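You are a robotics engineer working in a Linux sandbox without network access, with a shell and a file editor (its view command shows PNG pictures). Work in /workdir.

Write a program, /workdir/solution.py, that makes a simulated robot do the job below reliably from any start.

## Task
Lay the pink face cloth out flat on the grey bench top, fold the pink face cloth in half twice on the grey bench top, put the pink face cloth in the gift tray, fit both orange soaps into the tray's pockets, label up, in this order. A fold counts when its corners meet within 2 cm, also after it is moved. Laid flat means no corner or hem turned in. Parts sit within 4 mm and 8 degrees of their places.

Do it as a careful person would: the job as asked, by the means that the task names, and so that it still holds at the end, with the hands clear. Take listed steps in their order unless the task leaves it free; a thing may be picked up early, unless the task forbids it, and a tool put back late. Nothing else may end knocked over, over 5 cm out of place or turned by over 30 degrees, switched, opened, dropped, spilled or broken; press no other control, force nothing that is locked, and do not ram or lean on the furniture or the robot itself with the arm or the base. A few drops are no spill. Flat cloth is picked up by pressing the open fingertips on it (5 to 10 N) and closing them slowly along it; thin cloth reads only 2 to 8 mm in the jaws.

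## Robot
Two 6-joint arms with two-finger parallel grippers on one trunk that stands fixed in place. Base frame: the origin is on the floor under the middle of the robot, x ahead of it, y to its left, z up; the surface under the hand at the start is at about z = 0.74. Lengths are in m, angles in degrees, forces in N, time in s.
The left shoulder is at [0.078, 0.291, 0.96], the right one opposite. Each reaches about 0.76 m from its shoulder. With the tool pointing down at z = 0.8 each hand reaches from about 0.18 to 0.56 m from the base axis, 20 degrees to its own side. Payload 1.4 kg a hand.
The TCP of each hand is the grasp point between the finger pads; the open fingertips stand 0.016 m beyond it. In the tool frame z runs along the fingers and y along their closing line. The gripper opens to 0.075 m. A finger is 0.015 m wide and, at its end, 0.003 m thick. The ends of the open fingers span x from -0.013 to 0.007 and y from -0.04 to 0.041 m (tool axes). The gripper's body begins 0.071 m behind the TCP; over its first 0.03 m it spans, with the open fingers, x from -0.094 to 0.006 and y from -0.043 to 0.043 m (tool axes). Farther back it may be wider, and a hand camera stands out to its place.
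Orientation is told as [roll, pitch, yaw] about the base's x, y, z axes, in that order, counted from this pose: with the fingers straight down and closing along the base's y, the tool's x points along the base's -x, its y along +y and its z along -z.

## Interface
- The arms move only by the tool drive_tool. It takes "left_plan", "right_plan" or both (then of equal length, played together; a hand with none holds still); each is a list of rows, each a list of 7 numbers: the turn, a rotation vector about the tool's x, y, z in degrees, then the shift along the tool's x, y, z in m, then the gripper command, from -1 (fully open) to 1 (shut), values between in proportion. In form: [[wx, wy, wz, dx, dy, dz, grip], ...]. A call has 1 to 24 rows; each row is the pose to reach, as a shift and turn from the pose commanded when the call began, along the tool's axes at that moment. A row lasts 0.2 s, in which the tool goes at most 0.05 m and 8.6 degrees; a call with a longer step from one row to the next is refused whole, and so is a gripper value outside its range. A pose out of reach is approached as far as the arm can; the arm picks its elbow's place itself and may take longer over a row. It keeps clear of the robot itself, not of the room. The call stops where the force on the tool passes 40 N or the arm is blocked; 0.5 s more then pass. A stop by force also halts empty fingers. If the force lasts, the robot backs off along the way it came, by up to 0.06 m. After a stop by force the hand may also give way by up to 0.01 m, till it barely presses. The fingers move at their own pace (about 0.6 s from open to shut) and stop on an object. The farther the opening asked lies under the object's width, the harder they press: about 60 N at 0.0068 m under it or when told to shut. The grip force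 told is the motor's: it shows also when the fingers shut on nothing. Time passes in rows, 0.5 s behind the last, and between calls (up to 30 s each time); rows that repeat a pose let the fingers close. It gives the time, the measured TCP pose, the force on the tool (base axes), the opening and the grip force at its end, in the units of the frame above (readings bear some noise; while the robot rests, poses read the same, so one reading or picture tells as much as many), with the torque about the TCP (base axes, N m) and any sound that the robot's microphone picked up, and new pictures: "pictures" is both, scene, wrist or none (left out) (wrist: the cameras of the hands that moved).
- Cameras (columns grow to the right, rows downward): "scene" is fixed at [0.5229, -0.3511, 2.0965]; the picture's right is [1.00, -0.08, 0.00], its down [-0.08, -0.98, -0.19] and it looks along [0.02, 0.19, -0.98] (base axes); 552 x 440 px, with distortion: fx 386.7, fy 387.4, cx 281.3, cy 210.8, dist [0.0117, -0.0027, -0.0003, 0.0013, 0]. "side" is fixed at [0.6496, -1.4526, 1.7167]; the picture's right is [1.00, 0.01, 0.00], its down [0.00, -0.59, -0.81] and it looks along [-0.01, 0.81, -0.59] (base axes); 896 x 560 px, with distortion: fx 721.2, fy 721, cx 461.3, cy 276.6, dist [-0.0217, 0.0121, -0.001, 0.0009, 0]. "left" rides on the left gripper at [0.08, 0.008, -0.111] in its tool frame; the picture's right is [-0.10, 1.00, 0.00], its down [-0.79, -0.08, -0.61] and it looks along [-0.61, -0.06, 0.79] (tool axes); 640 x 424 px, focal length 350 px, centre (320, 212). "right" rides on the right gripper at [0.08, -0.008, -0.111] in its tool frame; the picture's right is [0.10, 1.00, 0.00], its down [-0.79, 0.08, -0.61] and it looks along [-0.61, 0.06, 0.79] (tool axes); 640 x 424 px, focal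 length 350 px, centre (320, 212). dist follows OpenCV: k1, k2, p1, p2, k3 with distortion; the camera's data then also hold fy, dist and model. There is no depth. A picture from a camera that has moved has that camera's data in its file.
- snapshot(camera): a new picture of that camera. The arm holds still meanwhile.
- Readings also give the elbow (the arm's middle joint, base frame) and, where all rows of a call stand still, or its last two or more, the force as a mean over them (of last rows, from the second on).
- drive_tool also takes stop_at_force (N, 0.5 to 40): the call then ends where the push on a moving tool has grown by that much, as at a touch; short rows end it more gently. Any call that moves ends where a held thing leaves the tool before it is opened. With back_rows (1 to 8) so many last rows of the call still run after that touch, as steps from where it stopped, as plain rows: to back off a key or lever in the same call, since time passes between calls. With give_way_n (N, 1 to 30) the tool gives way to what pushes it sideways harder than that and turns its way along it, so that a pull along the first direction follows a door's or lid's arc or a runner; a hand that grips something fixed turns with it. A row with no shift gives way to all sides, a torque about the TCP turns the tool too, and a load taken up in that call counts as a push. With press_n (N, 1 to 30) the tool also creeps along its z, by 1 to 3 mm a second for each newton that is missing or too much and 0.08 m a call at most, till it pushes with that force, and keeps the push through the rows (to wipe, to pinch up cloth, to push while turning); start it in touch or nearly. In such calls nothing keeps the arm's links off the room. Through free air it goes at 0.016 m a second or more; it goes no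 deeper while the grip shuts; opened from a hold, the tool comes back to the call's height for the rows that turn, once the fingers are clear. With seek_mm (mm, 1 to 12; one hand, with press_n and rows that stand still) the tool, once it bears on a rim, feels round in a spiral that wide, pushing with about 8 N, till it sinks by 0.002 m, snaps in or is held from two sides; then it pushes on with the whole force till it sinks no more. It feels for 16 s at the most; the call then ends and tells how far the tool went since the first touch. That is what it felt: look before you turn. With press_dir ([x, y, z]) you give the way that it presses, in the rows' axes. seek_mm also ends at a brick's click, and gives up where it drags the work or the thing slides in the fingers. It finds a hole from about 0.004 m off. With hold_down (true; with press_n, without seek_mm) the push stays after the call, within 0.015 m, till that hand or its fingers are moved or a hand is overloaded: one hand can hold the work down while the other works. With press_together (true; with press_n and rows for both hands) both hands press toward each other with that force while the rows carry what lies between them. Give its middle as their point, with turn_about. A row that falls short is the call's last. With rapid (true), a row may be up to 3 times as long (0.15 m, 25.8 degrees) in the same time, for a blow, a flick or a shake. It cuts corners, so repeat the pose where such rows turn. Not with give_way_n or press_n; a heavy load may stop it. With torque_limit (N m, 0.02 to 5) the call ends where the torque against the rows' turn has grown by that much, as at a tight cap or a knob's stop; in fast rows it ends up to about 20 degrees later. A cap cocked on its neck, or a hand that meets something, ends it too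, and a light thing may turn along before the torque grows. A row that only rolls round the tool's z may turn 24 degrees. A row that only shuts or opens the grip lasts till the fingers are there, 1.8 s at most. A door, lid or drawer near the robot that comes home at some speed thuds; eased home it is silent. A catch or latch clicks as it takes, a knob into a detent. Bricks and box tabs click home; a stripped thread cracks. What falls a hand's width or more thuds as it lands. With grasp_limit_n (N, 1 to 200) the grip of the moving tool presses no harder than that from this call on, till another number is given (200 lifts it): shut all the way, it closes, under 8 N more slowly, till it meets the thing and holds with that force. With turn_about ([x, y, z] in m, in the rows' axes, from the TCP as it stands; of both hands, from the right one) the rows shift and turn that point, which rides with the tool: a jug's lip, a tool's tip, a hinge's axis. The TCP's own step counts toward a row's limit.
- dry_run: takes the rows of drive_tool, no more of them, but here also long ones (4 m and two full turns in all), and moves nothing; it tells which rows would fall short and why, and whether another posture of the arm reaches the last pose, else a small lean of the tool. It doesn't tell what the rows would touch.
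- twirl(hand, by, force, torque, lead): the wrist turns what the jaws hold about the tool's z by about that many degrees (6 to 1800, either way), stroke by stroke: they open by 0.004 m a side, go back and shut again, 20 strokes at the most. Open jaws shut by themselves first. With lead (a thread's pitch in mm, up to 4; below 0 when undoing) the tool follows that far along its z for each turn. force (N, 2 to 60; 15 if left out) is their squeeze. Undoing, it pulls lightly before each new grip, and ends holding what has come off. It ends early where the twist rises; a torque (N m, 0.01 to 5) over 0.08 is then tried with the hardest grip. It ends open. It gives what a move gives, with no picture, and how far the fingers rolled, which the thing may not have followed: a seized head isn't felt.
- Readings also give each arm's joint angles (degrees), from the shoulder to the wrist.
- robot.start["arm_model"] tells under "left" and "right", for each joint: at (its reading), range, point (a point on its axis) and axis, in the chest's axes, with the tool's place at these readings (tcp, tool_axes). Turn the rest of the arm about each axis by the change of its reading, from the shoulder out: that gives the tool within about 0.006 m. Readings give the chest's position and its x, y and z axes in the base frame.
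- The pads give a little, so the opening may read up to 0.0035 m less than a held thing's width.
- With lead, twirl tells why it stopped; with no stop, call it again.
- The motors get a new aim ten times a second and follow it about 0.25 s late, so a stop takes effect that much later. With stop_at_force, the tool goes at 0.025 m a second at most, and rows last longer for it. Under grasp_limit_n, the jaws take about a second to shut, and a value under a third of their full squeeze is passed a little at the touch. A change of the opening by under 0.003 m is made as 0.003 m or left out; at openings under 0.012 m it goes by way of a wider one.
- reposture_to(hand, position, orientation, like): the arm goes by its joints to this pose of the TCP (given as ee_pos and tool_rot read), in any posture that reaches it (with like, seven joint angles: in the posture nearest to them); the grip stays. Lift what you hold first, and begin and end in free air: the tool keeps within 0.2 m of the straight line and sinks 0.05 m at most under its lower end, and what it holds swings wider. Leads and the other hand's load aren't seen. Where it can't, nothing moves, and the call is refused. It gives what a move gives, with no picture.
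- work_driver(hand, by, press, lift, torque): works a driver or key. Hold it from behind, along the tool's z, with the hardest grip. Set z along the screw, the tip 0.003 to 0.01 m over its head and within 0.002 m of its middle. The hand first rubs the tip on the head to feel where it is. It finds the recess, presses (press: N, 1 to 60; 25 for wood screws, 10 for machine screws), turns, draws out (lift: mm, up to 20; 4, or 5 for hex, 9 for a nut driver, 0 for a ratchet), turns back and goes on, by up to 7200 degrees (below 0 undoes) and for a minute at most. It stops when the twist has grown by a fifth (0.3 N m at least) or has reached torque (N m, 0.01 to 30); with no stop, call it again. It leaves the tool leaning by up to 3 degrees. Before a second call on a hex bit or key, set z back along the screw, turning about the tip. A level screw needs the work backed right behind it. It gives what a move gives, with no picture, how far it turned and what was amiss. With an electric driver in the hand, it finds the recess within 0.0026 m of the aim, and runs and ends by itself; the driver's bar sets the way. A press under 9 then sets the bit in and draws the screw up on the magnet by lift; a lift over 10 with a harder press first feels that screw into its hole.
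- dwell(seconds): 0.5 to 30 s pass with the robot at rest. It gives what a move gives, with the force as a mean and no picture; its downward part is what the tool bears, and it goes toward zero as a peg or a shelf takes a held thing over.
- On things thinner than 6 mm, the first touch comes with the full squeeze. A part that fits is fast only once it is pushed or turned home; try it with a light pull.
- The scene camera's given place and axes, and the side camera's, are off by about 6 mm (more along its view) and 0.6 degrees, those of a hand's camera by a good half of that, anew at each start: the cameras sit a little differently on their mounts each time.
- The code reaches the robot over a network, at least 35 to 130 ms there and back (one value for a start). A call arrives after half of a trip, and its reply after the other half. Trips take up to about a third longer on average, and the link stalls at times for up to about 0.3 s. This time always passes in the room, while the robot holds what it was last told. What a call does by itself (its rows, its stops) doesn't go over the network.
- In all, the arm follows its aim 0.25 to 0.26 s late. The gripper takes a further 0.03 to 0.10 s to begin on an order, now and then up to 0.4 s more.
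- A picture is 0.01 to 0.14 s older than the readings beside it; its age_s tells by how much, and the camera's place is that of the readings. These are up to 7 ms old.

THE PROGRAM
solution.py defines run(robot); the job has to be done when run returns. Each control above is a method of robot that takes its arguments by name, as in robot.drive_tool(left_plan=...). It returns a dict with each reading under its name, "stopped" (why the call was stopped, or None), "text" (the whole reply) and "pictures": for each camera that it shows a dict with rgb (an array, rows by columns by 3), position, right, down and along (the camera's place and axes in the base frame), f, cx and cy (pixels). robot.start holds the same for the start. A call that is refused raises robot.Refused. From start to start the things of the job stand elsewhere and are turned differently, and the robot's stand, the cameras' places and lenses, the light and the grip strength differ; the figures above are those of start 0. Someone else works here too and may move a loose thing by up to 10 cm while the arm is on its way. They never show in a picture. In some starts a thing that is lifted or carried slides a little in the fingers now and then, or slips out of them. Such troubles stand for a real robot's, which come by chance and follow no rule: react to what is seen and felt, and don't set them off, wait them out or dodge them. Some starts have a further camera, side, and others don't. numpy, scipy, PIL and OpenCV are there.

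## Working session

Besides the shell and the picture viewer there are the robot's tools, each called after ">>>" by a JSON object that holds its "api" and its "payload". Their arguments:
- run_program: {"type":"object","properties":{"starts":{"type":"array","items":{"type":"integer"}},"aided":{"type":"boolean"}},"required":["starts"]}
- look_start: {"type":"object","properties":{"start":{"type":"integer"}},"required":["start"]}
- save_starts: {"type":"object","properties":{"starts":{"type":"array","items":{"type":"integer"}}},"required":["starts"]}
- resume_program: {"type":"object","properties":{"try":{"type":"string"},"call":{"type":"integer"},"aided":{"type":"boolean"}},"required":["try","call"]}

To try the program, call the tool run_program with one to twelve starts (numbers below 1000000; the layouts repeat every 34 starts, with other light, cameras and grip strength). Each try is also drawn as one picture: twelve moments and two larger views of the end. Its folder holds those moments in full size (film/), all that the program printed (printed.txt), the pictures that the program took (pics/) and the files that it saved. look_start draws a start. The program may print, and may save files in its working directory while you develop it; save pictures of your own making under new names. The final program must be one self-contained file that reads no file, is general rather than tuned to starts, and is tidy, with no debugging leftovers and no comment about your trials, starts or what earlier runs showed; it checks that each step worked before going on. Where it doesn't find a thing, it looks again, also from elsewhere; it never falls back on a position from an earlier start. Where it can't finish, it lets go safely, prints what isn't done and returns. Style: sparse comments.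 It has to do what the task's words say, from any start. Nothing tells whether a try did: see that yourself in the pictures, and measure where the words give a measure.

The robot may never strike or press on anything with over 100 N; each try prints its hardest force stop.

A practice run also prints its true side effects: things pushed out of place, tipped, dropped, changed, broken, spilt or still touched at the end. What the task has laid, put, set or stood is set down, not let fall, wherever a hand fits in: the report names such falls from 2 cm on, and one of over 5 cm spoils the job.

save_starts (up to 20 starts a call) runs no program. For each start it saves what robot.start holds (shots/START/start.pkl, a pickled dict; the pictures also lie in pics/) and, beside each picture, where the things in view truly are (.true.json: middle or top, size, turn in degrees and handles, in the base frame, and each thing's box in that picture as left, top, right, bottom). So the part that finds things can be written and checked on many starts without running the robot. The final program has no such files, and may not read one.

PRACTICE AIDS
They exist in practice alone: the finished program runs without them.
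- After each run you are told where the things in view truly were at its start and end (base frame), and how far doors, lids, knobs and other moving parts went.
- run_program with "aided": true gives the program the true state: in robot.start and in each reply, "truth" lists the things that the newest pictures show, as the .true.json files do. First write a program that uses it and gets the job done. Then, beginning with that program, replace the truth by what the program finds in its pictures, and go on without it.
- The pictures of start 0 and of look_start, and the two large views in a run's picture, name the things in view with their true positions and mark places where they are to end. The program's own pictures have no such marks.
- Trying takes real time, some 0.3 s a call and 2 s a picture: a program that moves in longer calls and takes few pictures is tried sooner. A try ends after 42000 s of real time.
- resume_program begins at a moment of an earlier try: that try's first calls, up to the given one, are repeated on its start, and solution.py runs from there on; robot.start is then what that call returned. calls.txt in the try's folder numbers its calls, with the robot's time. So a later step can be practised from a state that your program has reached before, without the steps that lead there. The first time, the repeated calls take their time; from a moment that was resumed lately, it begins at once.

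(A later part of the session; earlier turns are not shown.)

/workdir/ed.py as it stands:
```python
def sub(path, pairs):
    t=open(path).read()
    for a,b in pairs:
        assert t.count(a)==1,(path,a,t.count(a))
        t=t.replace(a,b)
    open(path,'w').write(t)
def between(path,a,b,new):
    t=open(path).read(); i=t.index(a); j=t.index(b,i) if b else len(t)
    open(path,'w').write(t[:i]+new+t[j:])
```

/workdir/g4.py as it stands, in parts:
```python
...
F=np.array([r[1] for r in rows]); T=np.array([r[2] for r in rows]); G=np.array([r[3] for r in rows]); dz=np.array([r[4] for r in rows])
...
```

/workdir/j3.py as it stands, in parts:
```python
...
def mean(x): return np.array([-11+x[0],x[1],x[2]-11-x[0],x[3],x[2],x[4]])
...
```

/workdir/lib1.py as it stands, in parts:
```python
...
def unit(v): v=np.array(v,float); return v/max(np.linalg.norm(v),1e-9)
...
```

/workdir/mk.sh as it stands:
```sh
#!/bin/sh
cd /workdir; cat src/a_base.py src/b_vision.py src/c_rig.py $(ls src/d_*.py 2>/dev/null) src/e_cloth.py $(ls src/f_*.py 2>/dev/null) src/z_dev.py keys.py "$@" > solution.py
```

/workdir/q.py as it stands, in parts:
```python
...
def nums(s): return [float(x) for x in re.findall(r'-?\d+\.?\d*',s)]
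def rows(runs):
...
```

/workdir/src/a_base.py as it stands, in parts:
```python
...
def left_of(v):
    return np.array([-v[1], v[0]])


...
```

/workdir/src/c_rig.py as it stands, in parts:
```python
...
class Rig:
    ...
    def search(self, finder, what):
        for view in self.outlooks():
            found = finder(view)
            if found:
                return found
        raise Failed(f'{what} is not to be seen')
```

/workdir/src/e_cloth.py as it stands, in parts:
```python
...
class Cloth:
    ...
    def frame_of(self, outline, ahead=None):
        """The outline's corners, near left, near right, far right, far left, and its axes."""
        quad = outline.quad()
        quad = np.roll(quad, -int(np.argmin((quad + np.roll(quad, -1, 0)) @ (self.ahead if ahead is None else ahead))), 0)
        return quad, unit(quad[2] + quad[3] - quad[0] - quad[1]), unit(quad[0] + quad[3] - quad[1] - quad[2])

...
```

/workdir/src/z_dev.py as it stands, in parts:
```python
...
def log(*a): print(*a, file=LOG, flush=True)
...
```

```bash
cd /workdir; for d in runs/092_start*; do echo "== $d $(grep -a VARIANT $d/log.txt)"; grep -a "^JOG\|EDGES\|MOVED\|EXC\|NOTE\|stopped\|^ST fold[12]" $d/log.txt | sed 's/ open .*//; s/, /,/g' | cut -c1-150; done
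```

```text
== runs/092_start241 VARIANT 2 0 1.5
NOTE level right 10.4 10.4
NOTE level right -8.4 2.1
ST fold1 B-A[6,-4] C-D[9,-15] z [3,14,12,5] A [499,-66] D [445,191] top 23 t=234
ST fold2 B-A[-12,-6] C-D[5,-13] z [39,49,11,4] A [359,-161] D [490,36] top 57 t=299
== runs/092_start243 VARIANT 3 0.02 1.5
NOTE again
ST fold1 B-A[-2,-13] C-D[3,-15] z [3,6,18,3] A [473,-14] D [473,245] top 26 t=164
ST fold2 B[-12,3] C[-10,4] D[3,6] max=15 z [3,7,24,23] A [-11,-469] top 47 t=227
JOG stowed ABCD [[-61,-79],[-73,-76],[-70,-78],[-56,-81]] z [8,8,27,27] max 18.0 mid [-4,-16] top 46
EDGES far [69.5 51.6] near [-76.3 -84.5]
JOG pressed ABCD [[-61,-79],[-73,-76],[-70,-78],[-56,-81]] z [8,8,28,28] max 18.0 mid [-3,-16] top 52
JOG slid ABCD [[-61,-80],[-74,-80],[-73,-84],[-58,-87]] z [8,8,26,26] max 17.0 mid [-7,-18] top 48
MOVED [-25.6 -17.4] of [-34.5 -20.6] pitch 14
JOG done0.132 ABCD [[-61,-80],[-74,-80],[-73,-83],[-58,-87]] z [8,8,25,25] max 17.0 mid [-7,-18] top 45
EDGES far [67.6 50.2] near [-79.2 -88.2]
JOG pressed ABCD [[-61,-80],[-74,-79],[-73,-83],[-58,-87]] z [8,9,26,25] max 17.7 mid [-6,-18] top 47
JOG slid ABCD [[-62,-82],[-74,-82],[-74,-86],[-60,-89]] z [8,8,26,26] max 16.3 mid [-10,-20] top 44
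MOVED [-30.  -23.8] of [-40.6 -27.2] pitch 12
JOG done0.124 ABCD [[-62,-82],[-74,-82],[-74,-86],[-60,-90]] z [8,8,24,25] max 17.0 mid [-9,-19] top 42
EDGES far [63.8 48.6] near [-81.9 -90.6]
== runs/092_start244 VARIANT 1 0.02 4.0
NOTE level right 12.6 12.6
NOTE again
ST fold1 B-A[0,-16] C-D[11,-19] z [3,10,16,3] A [461,8] D [471,271] top 24 t=144
NOTE again
ST fold2 B[-15,0] C[-14,1] D[-2,10] max=16 z [3,8,20,26] A [62,-456] top 47 t=209
JOG stowed ABCD [[-47,-78],[-60,-82],[-68,-79],[-56,-79]] z [8,8,12,27] max 21.6 mid [0,-19] top 41
EDGES far [71.5 44.3] near [-67.9 -86. ]
JOG pressed ABCD [[-47,-78],[-60,-82],[-66,-79],[-53,-79]] z [8,8,12,28] max 19.6 mid [0,-19] top 44
JOG slid ABCD [[-52,-82],[-66,-85],[-84,-87],[-72,-88]] z [8,8,14,31] max 32.3 mid [-17,-26] top 40
MOVED [-26.4 -12.3] of [-36.5 -13.3] pitch 0
JOG done0.132 ABCD [[-52,-82],[-66,-85],[-84,-88],[-72,-88]] z [8,8,15,31] max 32.7 mid [-15,-25] top 40
EDGES far [55.1 38.6] near [-84.9 -92.8]
JOG pressed ABCD [[-52,-82],[-66,-85],[-83,-88],[-69,-88]] z [8,8,14,31] max 31.4 mid [-16,-25] top 40
JOG slid ABCD [[-57,-87],[-66,-85],[-93,-90],[-82,-93]] z [8,8,9,27] max 35.7 mid [-26,-31] top 39
MOVED [-15.7 -12.2] of [-28.1 -15.6] pitch 0
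JOG done0.124 ABCD [[-57,-87],[-66,-85],[-93,-90],[-81,-93]] z [8,8,10,29] max 35.7 mid [-24,-29] top 40
EDGES far [46.5 33.3] near [-90.2 -96.8]
== runs/092_start247 VARIANT 1 0.02 4.0
NOTE again
ST fold1 B-A[17,-11] C-D[17,-12] z [3,9,13,3] A [466,121] D [477,384] top 23 t=198
ST fold2 B[-9,-16] C[-16,-7] D[-4,9] max=26 z [3,8,16,22] A [152,-459] top 45 t=259
  | ['stopped in row 17 (right hand): the force on the tool passed its limit at 42 N (the readings are from after the stop); the commanded pose is now
JOG stowed ABCD [[-64,-95],[-62,-109],[-77,-98],[-65,-87]] z [8,44,43,42] max 22.0 mid [-12,-34] top 46
EDGES far [61.1 31.6] near [-83.  -98.5]
JOG pressed ABCD [[-64,-95],[-63,-107],[-78,-96],[-66,-85]] z [8,43,42,41] max 22.0 mid [-12,-34] top 47
JOG slid ABCD [[-64,-95],[-67,-105],[-81,-95],[-69,-85]] z [8,43,42,40] max 20.6 mid [-17,-33] top 45
MOVED [-13.1  -1.2] of [-26.1  -0.6] pitch 18
JOG done0.132 ABCD [[-64,-95],[-67,-105],[-81,-95],[-69,-86]] z [8,44,42,40] max 19.2 mid [-16,-32] top 44
EDGES far [55.3 34.8] near [-87.4 -98.9]
JOG pressed ABCD [[-64,-95],[-67,-105],[-81,-95],[-69,-86]] z [8,43,42,40] max 19.2 mid [-16,-32] top 43
JOG slid ABCD [[-64,-95],[-69,-104],[-83,-95],[-74,-88]] z [8,44,42,42] max 18.9 mid [-22,-34] top 44
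MOVED [-14.8  -6.8] of [-28.3 -11.8] pitch 16
JOG done0.124 ABCD [[-65,-95],[-68,-105],[-82,-96],[-74,-88]] z [8,44,42,43] max 17.8 mid [-20,-33] top 44
EDGES far [49.2 35. ] near [ -92.7 -100.4]
== runs/092_start251 VARIANT 0 0 4.0
  | ['stopped in row 5 (right hand): the held thing left the tool; the commanded pose is now the measured one']
NOTE again
ST fold1 B-A[8,-9] C-D[11,-14] z [3,11,15,3] A [465,24] D [445,287] top 24 t=157
ST fold2 B[-8,-6] C[-14,4] D[0,8] max=17 z [3,7,19,23] A [13,-468] top 47 t=219
JOG stowed ABCD [[-66,-83],[-76,-87],[-80,-77],[-65,-83]] z [8,10,18,28] max 16.3 mid [-8,-22] top 45
EDGES far [65.1 41.9] near [-78.8 -88.1]
JOG pressed ABCD [[-66,-84],[-76,-88],[-80,-78],[-64,-83]] z [8,10,18,30] max 17.1 mid [-10,-21] top 43
JOG slid ABCD [[-66,-84],[-76,-89],[-84,-79],[-69,-83]] z [8,8,16,31] max 18.1 mid [-13,-22] top 44
MOVED [-8.9 -5.8] of [-30.1 -10.9] pitch 0
JOG done0.132 ABCD [[-66,-84],[-78,-90],[-83,-80],[-69,-85]] z [8,9,15,26] max 17.0 mid [-12,-22] top 41
EDGES far [61.7 42.3] near [-83.1 -90.1]
JOG pressed ABCD [[-66,-84],[-78,-90],[-84,-79],[-68,-85]] z [8,9,16,28] max 18.0 mid [-13,-22] top 42
JOG slid ABCD [[-67,-84],[-78,-94],[-89,-88],[-77,-93]] z [8,8,10,24] max 22.5 mid [-21,-26] top 38
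MOVED [-16.6 -11.6] of [-34.7 -19.3] pitch 0
JOG done0.124 ABCD [[-67,-84],[-78,-94],[-90,-89],[-77,-94]] z [8,8,9,24] max 22.8 mid [-21,-25] top 37
EDGES far [49.  38.3] near [-95.2 -94.6]
== runs/092_start252 VARIANT 0 0 4.0
ST fold1 B-A[4,-13] C-D[12,-16] z [3,12,17,3] A [486,26] D [490,291] top 23 t=129
ST fold2 B[-12,-4] C[-9,-6] D[-6,5] max=13 z [3,9,14,24] A [50,-486] top 47 t=192
JOG stowed ABCD [[-61,-66],[-72,-71],[-66,-76],[-63,-71]] z [8,8,16,29] max 12.1 mid [-1,-12] top 43
EDGES far [67.5 51. ] near [-71.9 -81.4]
JOG pressed ABCD [[-62,-67],[-73,-73],[-67,-77],[-64,-71]] z [8,10,19,30] max 12.6 mid [-1,-13] top 48
JOG slid ABCD [[-62,-67],[-74,-76],[-69,-80],[-66,-75]] z [8,10,19,30] max 15.1 mid [-5,-15] top 48
MOVED [-15.   -9.2] of [-32.5 -20. ] pitch 24
JOG done0.132 ABCD [[-62,-68],[-74,-76],[-69,-81],[-68,-79]] z [8,8,14,28] max 14.6 mid [-5,-15] top 46
EDGES far [63.3 46.5] near [-79.1 -82.9]
JOG pressed ABCD [[-62,-68],[-74,-76],[-71,-78],[-70,-74]] z [8,10,16,29] max 14.1 mid [-6,-13] top 43
JOG slid ABCD [[-62,-68],[-79,-79],[-76,-83],[-77,-80]] z [8,8,15,26] max 21.0 mid [-13,-18] top 47
MOVED [-18.2 -11.6] of [-36.3 -23.5] pitch 22
JOG done0.124 ABCD [[-62,-68],[-79,-79],[-76,-84],[-76,-83]] z [8,8,13,25] max 21.1 mid [-13,-16] top 47
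EDGES far [56.8 43.4] near [-89.5 -85.7]
== runs/092_start253 VARIANT 2 0 1.5
NOTE again
ST fold1 B-A[-2,-9] C-D[0,-12] z [3,8,16,6] A [485,39] D [468,301] top 23 t=184
ST fold2 B[-6,3] C[-8,11] D[8,6] max=16 z [3,8,18,24] A [44,-487] top 43 t=246
NOTE again
JOG stowed ABCD [[-36,-71],[-65,-77],[-72,-64],[-58,-75]] z [8,13,23,40] max 37.1 mid [3,-19] top 43
EDGES far [76.7 55.4] near [-64.2 -83.2]
JOG pressed ABCD [[-37,-72],[-69,-76],[-73,-62],[-57,-71]] z [8,20,28,42] max 37.7 mid [3,-19] top 44
JOG slid ABCD [[-46,-77],[-81,-84],[-91,-74],[-81,-88]] z [7,8,9,33] max 45.9 mid [-13,-27] top 43
MOVED [-36.5 -24.8] of [-41.7 -24.4] pitch 0
JOG done0.132 ABCD [[-46,-77],[-77,-85],[-88,-75],[-79,-90]] z [7,8,9,26] max 42.4 mid [-12,-27] top 38
EDGES far [61.  42.3] near [-77.9 -90.5]
JOG pressed ABCD [[-46,-77],[-76,-85],[-88,-75],[-79,-89]] z [7,8,11,30] max 42.4 mid [-12,-27] top 37
JOG slid ABCD [[-47,-77],[-82,-86],[-94,-75],[-89,-91]] z [7,8,8,26] max 47.8 mid [-16,-28] top 46
MOVED [-27.9 -16.4] of [-34.  -19.3] pitch 0
JOG done0.124 ABCD [[-46,-77],[-80,-85],[-91,-75],[-86,-91]] z [7,8,8,19] max 45.5 mid [-15,-27] top 41
EDGES far [56.3 39.5] near [-82.1 -91.9]
== runs/092_start254 VARIANT 0 0 4.0
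ST fold1 B-A[1,-15] C-D[3,-18] z [3,12,19,3] A [459,38] D [444,297] top 24 t=132
ST fold2 B[-14,0] C[-12,5] D[-3,9] max=14 z [3,8,14,24] A [20,-460] top 43 t=193
JOG stowed ABCD [[-57,-84],[-68,-81],[-69,-76],[-58,-82]] z [8,9,15,28] max 14.3 mid [-1,-20] top 45
EDGES far [75.7 46.8] near [-72.6 -87.1]
JOG pressed ABCD [[-57,-84],[-69,-82],[-69,-76],[-57,-78]] z [9,11,17,30] max 14.3 mid [-1,-20] top 50
JOG slid ABCD [[-60,-86],[-80,-88],[-81,-83],[-71,-86]] z [9,10,16,31] max 20.6 mid [-13,-24] top 41
MOVED [-24.6 -12.7] of [-40.7 -15.8] pitch 8
JOG done0.132 ABCD [[-60,-86],[-81,-87],[-81,-81],[-72,-88]] z [8,8,13,28] max 21.4 mid [-13,-23] top 40
EDGES far [61.  42.9] near [-85.9 -92.4]
JOG pressed ABCD [[-60,-86],[-81,-87],[-81,-82],[-73,-86]] z [8,8,14,27] max 20.4 mid [-13,-23] top 40
JOG slid ABCD [[-61,-87],[-84,-89],[-85,-84],[-78,-90]] z [9,8,14,28] max 24.0 mid [-18,-26] top 42
MOVED [-16.  -11.7] of [-34.  -19.9] pitch 8
JOG done0.124 ABCD [[-61,-87],[-84,-89],[-86,-85],[-82,-92]] z [8,8,13,27] max 25.3 mid [-18,-25] top 41
EDGES far [55.4 38.7] near [-94.8 -94.7]
== runs/092_start255 VARIANT 0 0 4.0
NOTE again
ST fold1 B-A[-2,-14] C-D[13,-20] z [3,10,12,3] A [471,13] D [472,275] top 23 t=132
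ST fold2 B[-14,2] C[-10,-1] D[-9,13] max=16 z [3,7,14,24] A [31,-465] top 43 t=196
JOG stowed ABCD [[-50,-80],[-64,-76],[-60,-81],[-58,-73]] z [8,8,21,30] max 14.6 mid [5,-16] top 46
EDGES far [75.4 49.1] near [-59. -84.]
JOG pressed ABCD [[-51,-80],[-64,-76],[-61,-81],[-58,-73]] z [8,8,21,30] max 13.6 mid [3,-16] top 46
JOG slid ABCD [[-52,-81],[-70,-84],[-68,-92],[-68,-84]] z [8,8,17,26] max 18.6 mid [-9,-22] top 41
MOVED [-23.2 -12.9] of [-40.4 -18.1] pitch 8
JOG done0.132 ABCD [[-52,-81],[-70,-84],[-68,-92],[-69,-85]] z [8,8,16,25] max 18.6 mid [-8,-21] top 39
EDGES far [63.7 43.3] near [-76.3 -90.1]
JOG pressed ABCD [[-52,-81],[-70,-84],[-68,-92],[-69,-85]] z [8,8,16,26] max 18.6 mid [-9,-21] top 41
JOG slid ABCD [[-52,-82],[-74,-89],[-71,-94],[-73,-87]] z [8,8,16,26] max 22.5 mid [-15,-22] top 37
MOVED [-20.6 -14.4] of [-36.7 -20.3] pitch 6
JOG done0.124 ABCD [[-52,-82],[-73,-88],[-71,-94],[-72,-89]] z [8,8,16,25] max 22.2 mid [-13,-22] top 38
EDGES far [58.3 41.8] near [-85.9 -91.6]
== runs/092_start257 VARIANT 2 0 1.5
ST fold1 B-A[2,-8] C-D[6,-10] z [3,10,9,7] A [481,-26] D [466,234] top 21 t=149
ST fold2 B[-6,-1] C[-11,7] D[4,5] max=15 z [3,10,21,24] A [-49,-480] top 40 t=211
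JOG stowed ABCD [[-66,-62],[-74,-65],[-75,-56],[-64,-66]] z [8,10,17,33] max 15.3 mid [0,-12] top 45
EDGES far [75.5 55.6] near [-69.8 -75.3]
JOG pressed ABCD [[-67,-66],[-74,-69],[-77,-61],[-62,-68]] z [8,11,17,35] max 17.0 mid [-1,-14] top 38
JOG slid ABCD [[-69,-69],[-83,-74],[-88,-64],[-83,-78]] z [8,9,17,32] max 19.7 mid [-14,-18] top 46
MOVED [-39.1 -15.9] of [-40.5 -24.6] pitch 0
JOG done0.132 ABCD [[-69,-69],[-82,-74],[-88,-65],[-79,-79]] z [8,8,13,25] max 19.2 mid [-12,-17] top 40
EDGES far [56.4 47.4] near [-81.  -84.3]
JOG pressed ABCD [[-69,-69],[-83,-74],[-88,-65],[-80,-78]] z [8,8,14,30] max 19.2 mid [-13,-17] top 39
JOG slid ABCD [[-70,-69],[-89,-76],[-95,-71],[-94,-87]] z [8,8,10,29] max 29.7 mid [-23,-24] top 56
MOVED [-26.3 -19.7] of [-29.4 -24.4] pitch 0
JOG done0.124 ABCD [[-70,-69],[-89,-76],[-95,-71],[-92,-88]] z [8,8,9,21] max 29.2 mid [-21,-23] top 48
EDGES far [45.5 37.1] near [-91.1 -93.5]
== runs/092_start258 VARIANT 0 0 4.0
ST fold1 B-A[2,-12] C-D[4,-16] z [3,13,15,3] A [464,21] D [458,278] top 24 t=136
ST fold2 B[-12,-1] C[-7,-7] D[0,-3] max=12 z [3,8,17,24] A [4,-459] top 44 t=196
JOG stowed ABCD [[-59,-65],[-69,-69],[-67,-75],[-60,-75]] z [8,8,20,27] max 12.8 mid [-3,-9] top 43
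EDGES far [66.1 57.8] near [-74.  -72.7]
JOG pressed ABCD [[-59,-66],[-70,-71],[-67,-76],[-60,-75]] z [8,9,21,29] max 12.8 mid [-4,-10] top 37
JOG slid ABCD [[-59,-68],[-76,-79],[-74,-83],[-68,-83]] z [8,8,23,31] max 21.2 mid [-12,-16] top 43
MOVED [-21.4 -12.3] of [-31.1 -26.8] pitch 0
JOG done0.132 ABCD [[-59,-69],[-78,-80],[-75,-85],[-68,-87]] z [8,8,17,25] max 22.6 mid [-11,-16] top 41
EDGES far [56.9 50.6] near [-85.5 -81. ]
JOG pressed ABCD [[-60,-69],[-78,-80],[-75,-83],[-69,-85]] z [8,8,21,29] max 21.1 mid [-12,-15] top 42
JOG slid ABCD [[-60,-70],[-82,-82],[-80,-88],[-74,-89]] z [8,8,18,27] max 26.9 mid [-16,-18] top 46
MOVED [-19.8 -11. ] of [-29.9 -27.6] pitch 0
JOG done0.124 ABCD [[-60,-70],[-82,-82],[-80,-88],[-74,-91]] z [8,8,15,24] max 26.9 mid [-16,-18] top 42
EDGES far [52.5 47.8] near [-90.6 -82.6]
== runs/092_start259 VARIANT 1 0.02 4.0
ST fold1 B-A[7,-13] C-D[12,-11] z [3,10,17,3] A [467,-8] D [465,252] top 22 t=129
ST fold2 B[-12,-5] C[-16,0] D[-1,12] max=20 z [3,8,18,24] A [0,-475] top 49 t=193
JOG stowed ABCD [[-49,-77],[-66,-80],[-71,-76],[-57,-72]] z [8,8,15,29] max 22.5 mid [-3,-15] top 42
EDGES far [72.  52.7] near [-76.  -81.1]
JOG pressed ABCD [[-49,-77],[-67,-78],[-72,-73],[-57,-69]] z [8,8,16,34] max 23.7 mid [-3,-13] top 46
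JOG slid ABCD [[-52,-80],[-73,-84],[-78,-79],[-66,-74]] z [8,8,13,29] max 26.6 mid [-14,-16] top 40
MOVED [-25.6 -10.9] of [-37.  -21.7] pitch 0
JOG done0.132 ABCD [[-52,-80],[-73,-85],[-79,-80],[-68,-77]] z [8,8,12,26] max 27.2 mid [-13,-16] top 38
EDGES far [60.  51.9] near [-83.4 -83.3]
JOG pressed ABCD [[-52,-80],[-74,-84],[-78,-80],[-68,-76]] z [8,8,12,27] max 26.2 mid [-13,-16] top 37
JOG slid ABCD [[-53,-82],[-75,-85],[-84,-84],[-75,-80]] z [8,8,10,23] max 31.0 mid [-18,-21] top 36
MOVED [-16.7 -14.4] of [-33.  -28.9] pitch 0
JOG done0.124 ABCD [[-53,-82],[-77,-87],[-85,-87],[-76,-84]] z [8,8,10,23] max 32.6 mid [-18,-19] top 36
EDGES far [53.3 44.1] near [-89.8 -88.3]
```

```bash
cd /workdir && for s in 253 244 259 247 252 258; do echo "== $s"; awk '/^ST fold2/{f=1} /^JOG stowed/{f=0} f' runs/092_start$s/log.txt | grep -av "^  sight\|^  touch\|^LOOK" | sed 's/, /,/g' | cut -c1-150 | grep -a -v "^  carry" ; done; echo; awk '/^FOLD2/{f=1} f' runs/092_start241/log.txt | cut -c1-170 | head -50
```

```text
== 253
ST fold2 B[-6,3] C[-8,11] D[8,6] max=16 z [3,8,18,24] A [44,-487] top 43 t=246
STOW
  plans [(27,24,180),(48,42,270)]
  tray [ 5.798  9.607 -3.584] {'rough': 1.43,'tray': [1.0]}
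  level right -2.7 2.7
  gauge r in=-7.3 side=-0.4 level=11.0
NOTE again
  gauge r in=-1.0 side=-3.5 level=10.8
  LEVEL r layers=4 bench=5.2 step=11.1 trim=1.7
  pinch   t=276 r p=[0.45  0.148 0.762] e=[ 4.2 -5.5  7.2] rot=[ 44. -18.  -8.] F=[-6. -8. 16.] w=0.011 ff=55.1
ST held B[-5,0] C[-10,9] D[-12,6] max=14 z [3,20,25,42] A [76,-501] top 46 t=277
  tray now None {'rough': 1.13,'follow': (0.6,0.66)}
ST down B[-3,-8] C[-8,0] D[-8,-4] max=9 z [12,42,49,66] A [35,-532] top 66 t=289
ST stow B[-29,-9] C[-37,4] D[-21,-6] max=37 z [8,13,23,40] A [26,-539] top 43 t=299
BED along -65.0 81.0 across -80.0 64.0 area 0.273 overhang -0.015 tray [ 0.429 -0.152]
== 244
ST fold2 B[-15,0] C[-14,1] D[-2,10] max=16 z [3,8,20,26] A [62,-456] top 47 t=209
STOW
  plans [(67,6,0),(13,6,180),(14,12,270)]
  tray [ 16.619 -12.558  -4.467] {'rough': 0.91,'tray': [0.44,0.99,0.99,0.99,0.99,0.99,0.99,0.99,0.99,0.99]}
  level right -3.6 2.6
  gauge r in=-1.9 side=-1.1 level=13.7
  LEVEL r layers=4 bench=5.1 step=12.0 trim=2.4
  pinch   t=230 r p=[0.434 0.079 0.766] e=[ 3.4 -3.4 10.5] rot=[43. -4. -6.] F=[-5. -7. 15.] w=0.0104 ff=54.8
ST held B[-1,-3] C[-7,-2] D[-10,7] max=13 z [8,14,24,38] A [88,-468] top 44 t=231
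  tray now None {'rough': 1.21,'follow': (0.76,0.82)}
ST down B[0,-2] C[-6,-2] D[-7,5] max=9 z [31,41,53,66] A [400,-426] top 67 t=244
ST stow B[-13,-3] C[-22,-1] D[-9,-1] max=22 z [8,8,12,27] A [381,-424] top 41 t=252
BED along -69.0 79.0 across -94.0 44.0 area 0.255 overhang -0.003 tray [ 0.459 -0.264]
== 259
ST fold2 B[-12,-5] C[-16,0] D[-1,12] max=20 z [3,8,18,24] A [0,-475] top 49 t=193
STOW
  plans [(4,2,180),(59,2,270)]
  tray [ 7.629  3.849 -1.341] {'rough': 1.46,'tray': [1.0]}
  level right 1.2 -2.3
  gauge r in=-3.5 side=-1.5 level=13.8
  LEVEL r layers=4 bench=0.2 step=11.5 trim=2.0
  pinch   t=215 r p=[0.461 0.025 0.761] e=[ 6.3 -4.7  9.5] rot=[42. -2. -3.] F=[-7. -6. 15.] w=0.009 ff=58.1
ST held B[2,-9] C[-3,-4] D[-5,3] max=14 z [7,13,23,34] A [38,-481] top 45 t=216
  tray now None {'rough': 0.81,'follow': (0.53,0.59)}
ST down B[2,-9] C[-1,-5] D[-2,2] max=11 z [34,38,50,61] A [-127,-643] top 68 t=228
ST stow B[-18,-4] C[-22,0] D[-9,4] max=22 z [8,8,15,29] A [-143,-650] top 42 t=237
BED along -84.0 71.0 across -84.0 60.0 area 0.276 overhang -0.013 tray [ 0.492 -0.298]
== 247
ST fold2 B[-9,-16] C[-16,-7] D[-4,9] max=26 z [3,8,16,22] A [152,-459] top 45 t=259
STOW
  plans [(95,32,0),(37,32,180),(46,42,270)]
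  tray [  3.487   0.745 -11.259] {'rough': 1.44,'tray': [0.99]}
  level right -1.3 -1.8
  gauge r in=0.2 side=0.6 level=9.1
  LEVEL r layers=4 bench=0.7 step=10.3 trim=1.0
  | ['stopped in row 17 (right hand): the force on the tool passed its limit at 42 N (the readings are from after the stop); the commanded pose is now
  pinch   t=287 r p=[0.435 0.149 0.753] e=[  1.4 -16.4   3.4] rot=[ 43. -24. -24.] F=[ -5. -10.  15.] w=0.0112 ff=51.9
ST held B[-11,-14] C[-19,0] D[-23,12] max=29 z [5,5,12,40] A [177,-461] top 43 t=288
  tray now None {'rough': 0.74,'follow': (0.6,0.66)}
ST down B[-9,-16] C[-17,-5] D[-18,7] max=24 z [30,35,42,71] A [404,-436] top 71 t=300
  reposture t=311 r p=[ 0.209 -0.528  0.935] e=[-1.4  2.4  8.8] rot=[ -1.  -0. -55.] F=[1. 1. 2.] w=0.0752 ff=0.0
ST stow B[2,-14] C[-13,-4] D[-1,8] max=22 z [8,44,43,42] A [371,-442] top 46 t=310
BED along -90.0 59.0 across -114.0 38.0 area 0.273 overhang 0.015 tray [ 0.529 -0.078]
== 252
ST fold2 B[-12,-4] C[-9,-6] D[-6,5] max=13 z [3,9,14,24] A [50,-486] top 47 t=192
STOW
  plans [(70,16,0),(31,26,270)]
  tray [-3.746 -2.171 -4.697] {'rough': 1.42,'tray': [1.0]}
  level right 0.5 2.1
  gauge r in=-0.2 side=3.5 level=8.4
  LEVEL r layers=4 bench=4.6 step=8.9 trim=-0.1
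  pinch   t=217 r p=[0.468 0.075 0.759] e=[ 8.3 -3.8  4.6] rot=[ 43. -20. -17.] F=[-4. -7. 13.] w=0.0106 ff=57.8
ST held B[-6,-3] C[-14,-4] D[-21,3] max=21 z [9,16,27,45] A [67,-495] top 47 t=218
  tray now None {'rough': 1.06,'follow': (0.72,0.78)}
ST down B[-4,-6] C[-9,-9] D[-13,-3] max=14 z [34,43,54,75] A [105,-783] top 77 t=233
ST stow B[-11,-4] C[-6,-10] D[-2,-5] max=12 z [8,8,16,29] A [63,-783] top 43 t=242
BED along -80.0 64.0 across -85.0 56.0 area 0.266 overhang -0.012 tray [ 0.561 -0.409]
== 258
ST fold2 B[-12,-1] C[-7,-7] D[0,-3] max=12 z [3,8,17,24] A [4,-459] top 44 t=196
STOW
  plans [(17,8,90),(8,8,180),(67,8,270)]
  tray [ -0.82  -10.597  -4.248] {'rough': 1.44,'tray': [0.96]}
  level right -3.4 -1.2
  gauge r in=-2.5 side=-0.8 level=12.1
  LEVEL r layers=4 bench=1.3 step=10.6 trim=1.2
  pinch   t=218 r p=[0.444 0.041 0.755] e=[  2.3 -11.2   2.8] rot=[40. -5. -3.] F=[-6. -7. 14.] w=0.0104 ff=51.4
ST held B[-5,-1] C[-26,-4] D[-21,-2] max=26 z [6,12,36,40] A [22,-463] top 48 t=219
  tray now None {'rough': 0.48,'follow': (0.4,0.46)}
ST down B[-5,-1] C[-22,-3] D[-17,-2] max=23 z [38,45,72,74] A [-329,-518] top 77 t=231
ST stow B[-10,-3] C[-9,-9] D[-2,-10] max=13 z [8,8,20,27] A [-366,-511] top 43 t=240
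BED along -77.0 67.0 across -73.0 65.0 area 0.262 overhang -0.02 tray [ 0.478 -0.294]

FOLD2
  sight left [ 2. -1.] [-6. -2.] 0.98
  sight left [-1.  4.] [-4. -3.] 0.98
  sight left [-3. -3.] [-5.  1.] 0.97
  sight left [-5. -1.] [-8. -2.] 0.98
DRIFT -0.0
  sight left [ 5. -9.] [-13.  -3.] 0.98
  sight left [-2.  1.] [ -8. -12.] 0.98
  touch   t=256 l p=[0.475 0.082 0.759] e=[ 0.4  1.3 -1.8] rot=[-12.  -5. -63.] F=[ 2. -2.  8.] w=0.0526 ff=0.0
  level left -2.2 -4.0
  touch   t=260 l p=[0.469 0.078 0.757] e=[-3.9 -0.8  3.7] rot=[ -2.  -1. -64.] F=[ 3. -1.  9.] w=0.053 ff=0.0
  sight left [-5. -1.] [-10. -11.] 0.96
  gauge l in=-0.9 side=-1.3 level=5.9
  LEVEL l layers=2 bench=-1.5 step=3.6 trim=-3.7
  pinch   t=263 l p=[0.456 0.072 0.756] e=[6.8 3.1 3.9] rot=[-15.  -4. -63.] F=[ 8. -2.  9.] w=0.0074 ff=19.8
  carry   t=264 l p=[0.443 0.07  0.768] e=[-1.9  2.4 -7.7] rot=[-18.  -2. -63.] F=[13. -6. -2.] w=0.007 ff=16.4
  carry   t=266 l p=[0.421 0.058 0.842] e=[-5.   0.6 -5.3] rot=[ -1.  -1. -64.] F=[ 8. -5. -1.] w=0.0066 ff=15.6
  carry   t=268 l p=[0.455 0.077 0.849] e=[-3.4  2.4 -1.5] rot=[ -0.  -2. -63.] F=[-13.   8.  -1.] w=0.0066 ff=15.6
  sight left None [-14. -13.] 0.75
  ASIDE 0 [0.] 0
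TR lay L tip [134, 443, 94] C [-24, 498, 11] D [-37, 496, 4] sh [5, -19] | R tip [566, -46, 170] B [168, 452, 112] A [166, 455, 95] sh [-13, -12] top 122
  carry   t=270 l p=[0.419 0.058 0.818] e=[-4.   1.2 -7.3] rot=[ -1.  -1. -64.] F=[10. -5. -2.] w=0.0066 ff=15.6
  sight left None [-14. -13.] 
  ASIDE 0 [0.] 0
  SPAN [np.float64(98.1)] 0
TR lay L tip [135, 402, 62] C [-23, 499, 11] D [-36, 496, 4] sh [5, -19] | R tip [565, -46, 170] B [166, 414, 78] A [163, 418, 62] sh [-13, -12] top 89
  carry   t=272 l p=[0.408 0.054 0.8  ] e=[-4.5  2.1 -7.8] rot=[ -1.  -1. -64.] F=[ 9. -6. -2.] w=0.0066 ff=16.1
  sight left None [-14. -13.] 
  ASIDE 0 [0.] 0
  SPAN [np.float64(93.4)] 0
TR lay L tip [140, 394, 54] C [-23, 499, 11] D [-36, 496, 4] sh [5, -19] | R tip [565, -46, 170] B [170, 405, 71] A [168, 410, 55] sh [-13, -12] top 82
  carry   t=276 l p=[0.403 0.048 0.778] e=[0.2 0.4 3.6] rot=[  0.  -2. -64.] F=[1. 1. 4.] w=0.0066 ff=15.5
  carry   t=278 l p=[0.402 0.049 0.773] e=[-0.8  1.3  5.3] rot=[  0.  -2. -64.] F=[-3.  4.  5.] w=0.0066 ff=16.1
  carry   t=280 l p=[0.393 0.04  0.778] e=[4.8 0.2 3.4] rot=[-17.  -2. -63.] F=[11. -4.  0.] w=0.0519 ff=0.3
  carry   t=282 l p=[0.389 0.04  0.82 ] e=[ 0.8  0.3 -1.6] rot=[-17.  -2. -63.] F=[ 0.  2. -3.] w=0.0519 ff=0.0
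ST prepat2 B-A[-23, -1] C-D[4, -13] z [50, 52, 11, 4] A [371, -164] D [490, 40] top 65 t=282
  carry   t=293 l p=[0.4   0.016 0.797] e=[-0.8  3.  -1.1] rot=[  0.  -1. -64.] F=[ 1.  1. -4.] w=0.03 ff=0.2
ST patted2 B-A[-12, -6] C-D[4, -13] z [40, 53, 12, 4] A [351, -147] D [490, 40] top 58 t=294
LOOK t=299/566 area=0.37 angles=[126, 118, 103, 92, 62] open=0.37 top=0.797 oc=[[0.433, 0.24, 0.751], [0.423, 0.25, 0.744], [0.393, 0.015, 0.779], [0.385, 0.004, 0.789]]
ST fold2 B-A[-12, -6] C-D[5, -13] z [39, 49, 11, 4] A [359, -161] D [490, 36] top 57 t=299
END 299.2  tray [0.475, -0.211] -136.0
```

```bash
cd /workdir && for s in 253 247 241; do ls runs/092_start$s/pics | grep png | tail -42 | sed 's/.png//' | tr '\n' ' '; echo; done
```

```text
114_left 114_right 124_left 124_right 129_left 129_right 134_scene 136_left 139_left 141_left 145_left 147_left 151_left 157_left 165_left 169_left 173_left 183_left 187_left 192_scene 194_right 196_right 201_right 207_right 211_right 214_right 219_scene 224_right 229_right 234_scene 236_right 241_right 245_right 247_right 249_right 254_scene 256_right 260_right 264_right 266_right 268_right 273_scene 
129_left 129_right 138_left 138_right 144_left 144_right 149_scene 151_left 155_left 157_left 162_left 164_left 167_left 172_left 181_left 184_left 189_left 198_left 203_left 207_scene 209_right 211_right 214_right 219_right 225_right 228_right 234_scene 239_right 244_right 250_scene 252_right 256_right 260_right 262_right 264_right 269_scene 271_right 275_right 279_right 281_right 283_right 288_scene 
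101_right 107_left 107_right 113_left 113_right 117_left 117_right 134_scene 137_left 137_right 143_left 143_right 148_left 148_right 155_left 155_right 158_left 158_right 161_left 161_right 167_left 167_right 171_left 171_right 181_left 181_right 186_left 186_right 190_scene 192_left 196_left 198_left 201_left 203_left 209_left 214_left 223_left 226_left 231_left 241_left 246_left 250_scene 
```

```bash
cd /workdir && python3 - <<'E'
from ed import *
sub('src/e_cloth.py',[("""        quad = np.roll(quad, -int(np.argmin((quad + np.roll(quad, -1, 0)) @ (self.ahead if ahead is None else ahead))), 0)
""","""        inward = np.array([left_of(unit(side)) for side in np.roll(quad, -1, 0) - quad])
        quad = np.roll(quad, -int(np.argmax(inward @ (self.ahead if ahead is None else ahead))), 0)
""")])
E
cat > j8.py <<'E'
import numpy as np,sys,re,glob
from q import rows,nums
from j5 import comp
E
cat > j8.py <<'E'
import numpy as np,sys,re,glob
from q import rows,nums
np.set_printoptions(suppress=True,precision=2,linewidth=170)
def comp(F): 
    Ba,Bx,Ca,Cx,Da,Dx=F.T
    return np.c_[Ba,Ca-Da,(Ca+Da-Ba)/2,Bx,Dx-Cx,(Cx+Dx-Bx)/2]
S=[c for c in rows(sys.argv[1:]) if 'stow' in c and c['fold2m']<30 and 'lev' in c and 'held' in c]
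for c in S:
    t=open('runs/'+c['name'].replace('_','_start')+'/log.txt').read().split('STOW')[-1]
    p=re.search(r'  pinch .*',t)[0]; c['e']=nums(p.split('e=')[1])[:3]; c['rot']=nums(p.split('rot=')[1])[:3]
    m=re.search(r'ST down .*',t); c['down']=nums(m[0]) if m else [0]*14
    c['heldz']=nums(re.search(r'ST held .*',t)[0])[7:11]
    pl=eval(re.search(r'plans (.*)',t)[1]); c['pitch']=min(pl)[1]
d=comp(np.array([c['stow']-c['fold2'] for c in S])); f2=comp(np.array([c['fold2'] for c in S]))
X=np.array([[c['ez'],c['w'],c['g'][0],c['g'][1],c['g'][2],c['lev'][1],c['lev'][2],c['pitch'],c['bed'][4],c['bed'][1]-c['bed'][0],c['bed'][3]-c['bed'][2],c['bed'][0],c['bed'][2]] for c in S]); X=np.c_[X,f2]
names='ez w in side level step trim pitch area lenu lenv minu minv f2BAal f2CDal f2midal f2BAx f2DCx f2midx'.split()
print(len(S),'d mean',d.mean(0),'sd',d.std(0))
for i,n in enumerate(names): print(n.ljust(8),round(X[:,i].mean(),2),round(X[:,i].std(),2),'\t',np.array([np.corrcoef(X[:,i],d[:,k])[0,1] for k in range(6)]))
for c,dd in zip(S,d):
    if c['stowm']>20: print(c['name'],c['stowm'],'f2',c['fold2'].astype(int),'fin',c['stow'].astype(int),'z',np.array(c['stowz']).astype(int),'downz',np.array(c['down'][7:11]).astype(int),'ez',c['ez'],'w',round(c['w'],1),'p',c['pitch'],'bed',c['bed'][0],c['bed'][2])
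E
python3 j8.py 083 084 085 086 087 088 089 092
```

```text
81 d mean [-0.9  -1.81 -0.32 -0.37 -6.67 -4.89] sd [5.38 2.25 3.64 3.27 2.27 2.61]
ez       6.03 2.77 	 [ 0.02 -0.07 -0.13 -0.14  0.09  0.03]
w        10.7 0.71 	 [ 0.06 -0.19  0.24 -0.01  0.09 -0.12]
in       -2.07 1.84 	 [ 0.01 -0.03 -0.02 -0.02 -0.02  0.13]
side     1.19 2.24 	 [-0.01 -0.17  0.29  0.2  -0.04 -0.03]
level    11.32 1.57 	 [ 0.16 -0.17  0.1  -0.11  0.   -0.2 ]
step     10.27 1.09 	 [ 0.06 -0.01 -0.07 -0.04  0.02 -0.09]
trim     1.01 0.87 	 [ 0.05 -0.02 -0.07 -0.04  0.01 -0.1 ]
pitch    12.32 7.11 	 [-0.23  0.29 -0.28  0.16  0.02  0.25]
area     0.26 0.01 	 [-0.34  0.22 -0.1   0.1   0.01  0.07]
lenu     148.63 5.87 	 [-0.18 -0.1   0.    0.1  -0.09 -0.13]
lenv     144.91 6.17 	 [ 0.03 -0.26  0.05 -0.24  0.36 -0.03]
minu     -76.47 8.93 	 [-0.08  0.1  -0.21 -0.03 -0.   -0.01]
minv     -86.48 8.58 	 [-0.11 -0.01  0.03  0.08 -0.2   0.02]
f2BAal   -8.65 3.96 	 [-0.43  0.12 -0.04 -0.15  0.24 -0.19]
f2CDal   -12.52 3.29 	 [ 0.2  -0.17  0.06  0.26 -0.15  0.1 ]
f2midal  1.82 3.05 	 [-0.21 -0.28  0.02 -0.08  0.21 -0.26]
f2BAx    -2.46 4.94 	 [ 0.15 -0.15  0.06 -0.14 -0.08 -0.09]
f2DCx    2.54 5.41 	 [ 0.2   0.11  0.06  0.27 -0.3   0.08]
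f2midx   3.12 4.5 	 [-0.05  0.13 -0.02 -0.1  -0.14 -0.15]
084_1090 36.0 f2 [-4 -5 -9  4  3  9] fin [-28   6 -32  15 -18   6] z [ 8  8 19 26] downz [38 52 64 77] ez 4.3 w 9.7 p 20 bed -78.0 -85.0
084_1101 21.0 f2 [-2 -3 -6 10 10  1] fin [-7 -4 -8  5  8 -7] z [ 8 11 17 26] downz [30 45 56 67] ez 5.4 w 11.1 p 10 bed -75.0 -89.0
084_1108 24.0 f2 [ 3 -8  4 -2 19  1] fin [ -2  -9   5 -10  21 -12] z [ 8 12 23 25] downz [43 47 74 68] ez 3.0 w 11.0 p 16 bed -76.0 -80.0
086_1156 24.0 f2 [-6  0 -3  7 12  5] fin [-7  1 -5  1 15 -9] z [ 8 10 22 26] downz [35 44 56 64] ez 4.2 w 11.0 p 6 bed -81.0 -86.0
086_1161 23.0 f2 [-9 -3 -2 -1  9  5] fin [-11  -5  -1 -10  12  -7] z [ 8  9 26 27] downz [31 39 71 65] ez 3.8 w 10.7 p 12 bed -77.0 -92.0
086_1163 26.0 f2 [-10   0  -9  -2   7  -6] fin [-10   0  -6  -6  12 -14] z [ 8  9 19 27] downz [34 50 61 69] ez 5.0 w 11.5 p 4 bed -87.0 -94.0
086_1165 24.0 f2 [ -8 -10 -11  -1   3   5] fin [-22  -8 -24  -1 -10  -4] z [ 8  8 18 27] downz [29 38 60 70] ez 2.5 w 10.4 p 24 bed -69.0 -93.0
086_1180 21.0 f2 [-4  5 -7  7  8 11] fin [ 6 -7  3 -7 20 -7] z [ 8 12 24 28] downz [38 40 71 62] ez 3.5 w 9.9 p 2 bed -72.0 -96.0
087_1206 25.0 f2 [-9  7 -7  9  6 -3] fin [-12   7 -11   7   8  -7] z [ 8  8 23 26] downz [26 44 57 65] ez 5.5 w 11.5 p 10 bed -90.0 -96.0
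087_1210 23.0 f2 [-9  2 -8  7  6 -3] fin [-10   1 -10   4   8 -11] z [ 8  9 19 27] downz [40 46 60 74] ez 5.5 w 10.3 p 4 bed -75.0 -76.0
087_1213 21.0 f2 [-12  -6  -9  -7   5  -4] fin [ -9  -3  -7 -11   7 -16] z [ 8  8 19 26] downz [41 49 65 66] ez 9.2 w 11.3 p 6 bed -66.0 -97.0
087_1217 21.0 f2 [-10   2  -7   3   5   3] fin [-10   3  -6   0   9  -6] z [ 8  9 26 28] downz [32 44 70 62] ez 5.0 w 10.5 p 2 bed -86.0 -95.0
088_1206 22.0 f2 [-9 -1 -8  5  6 -4] fin [-10  -1  -9   2   5 -15] z [ 8  8 19 27] downz [36 42 53 64] ez 5.7 w 9.4 p 14 bed -80.0 -84.0
088_1210 21.0 f2 [-12   0  -9  -5   1   1] fin [-10   0  -6  -4   9  -8] z [ 8  8 19 28] downz [33 42 54 66] ez 5.8 w 10.9 p 4 bed -78.0 -79.0
088_1213 22.0 f2 [-6 -6 -5 -7  9 -8] fin [ -9  -8  -6 -11  11 -17] z [ 8 10 21 24] downz [37 46 66 65] ez 7.7 w 12.0 p 12 bed -65.0 -94.0
089_1196 22.0 f2 [-12   6 -12  11   3   5] fin [-10   4 -11   8   7  -4] z [ 8 10 17 28] downz [27 44 52 65] ez 9.8 w 10.9 p 8 bed -78.0 -69.0
089_1198 23.0 f2 [-11  -5 -11  -4   4  -4] fin [ -9  -3  -6  -6  11 -13] z [ 8  9 19 25] downz [35 44 52 67] ez 2.6 w 11.3 p 8 bed -84.0 -80.0
092_244 22.0 f2 [-15   0 -14   1  -2  10] fin [-13  -3 -22  -1  -9  -1] z [ 8  8 12 27] downz [31 41 53 66] ez 10.5 w 10.4 p 6 bed -69.0 -94.0
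092_247 22.0 f2 [ -9 -16 -16  -7  -4   9] fin [  2 -14 -13  -4  -1   8] z [ 8 44 43 42] downz [30 35 42 71] ez 3.4 w 11.2 p 32 bed -90.0 -114.0
092_253 37.0 f2 [-6  3 -8 11  8  6] fin [-29  -9 -37   4 -21  -6] z [ 8 13 23 40] downz [12 42 49 66] ez 7.2 w 11.0 p 24 bed -65.0 -80.0
092_259 22.0 f2 [-12  -5 -16   0  -1  12] fin [-18  -4 -22   0  -9   4] z [ 8  8 15 29] downz [34 38 50 61] ez 9.5 w 9.0 p 2 bed -84.0 -84.0
```

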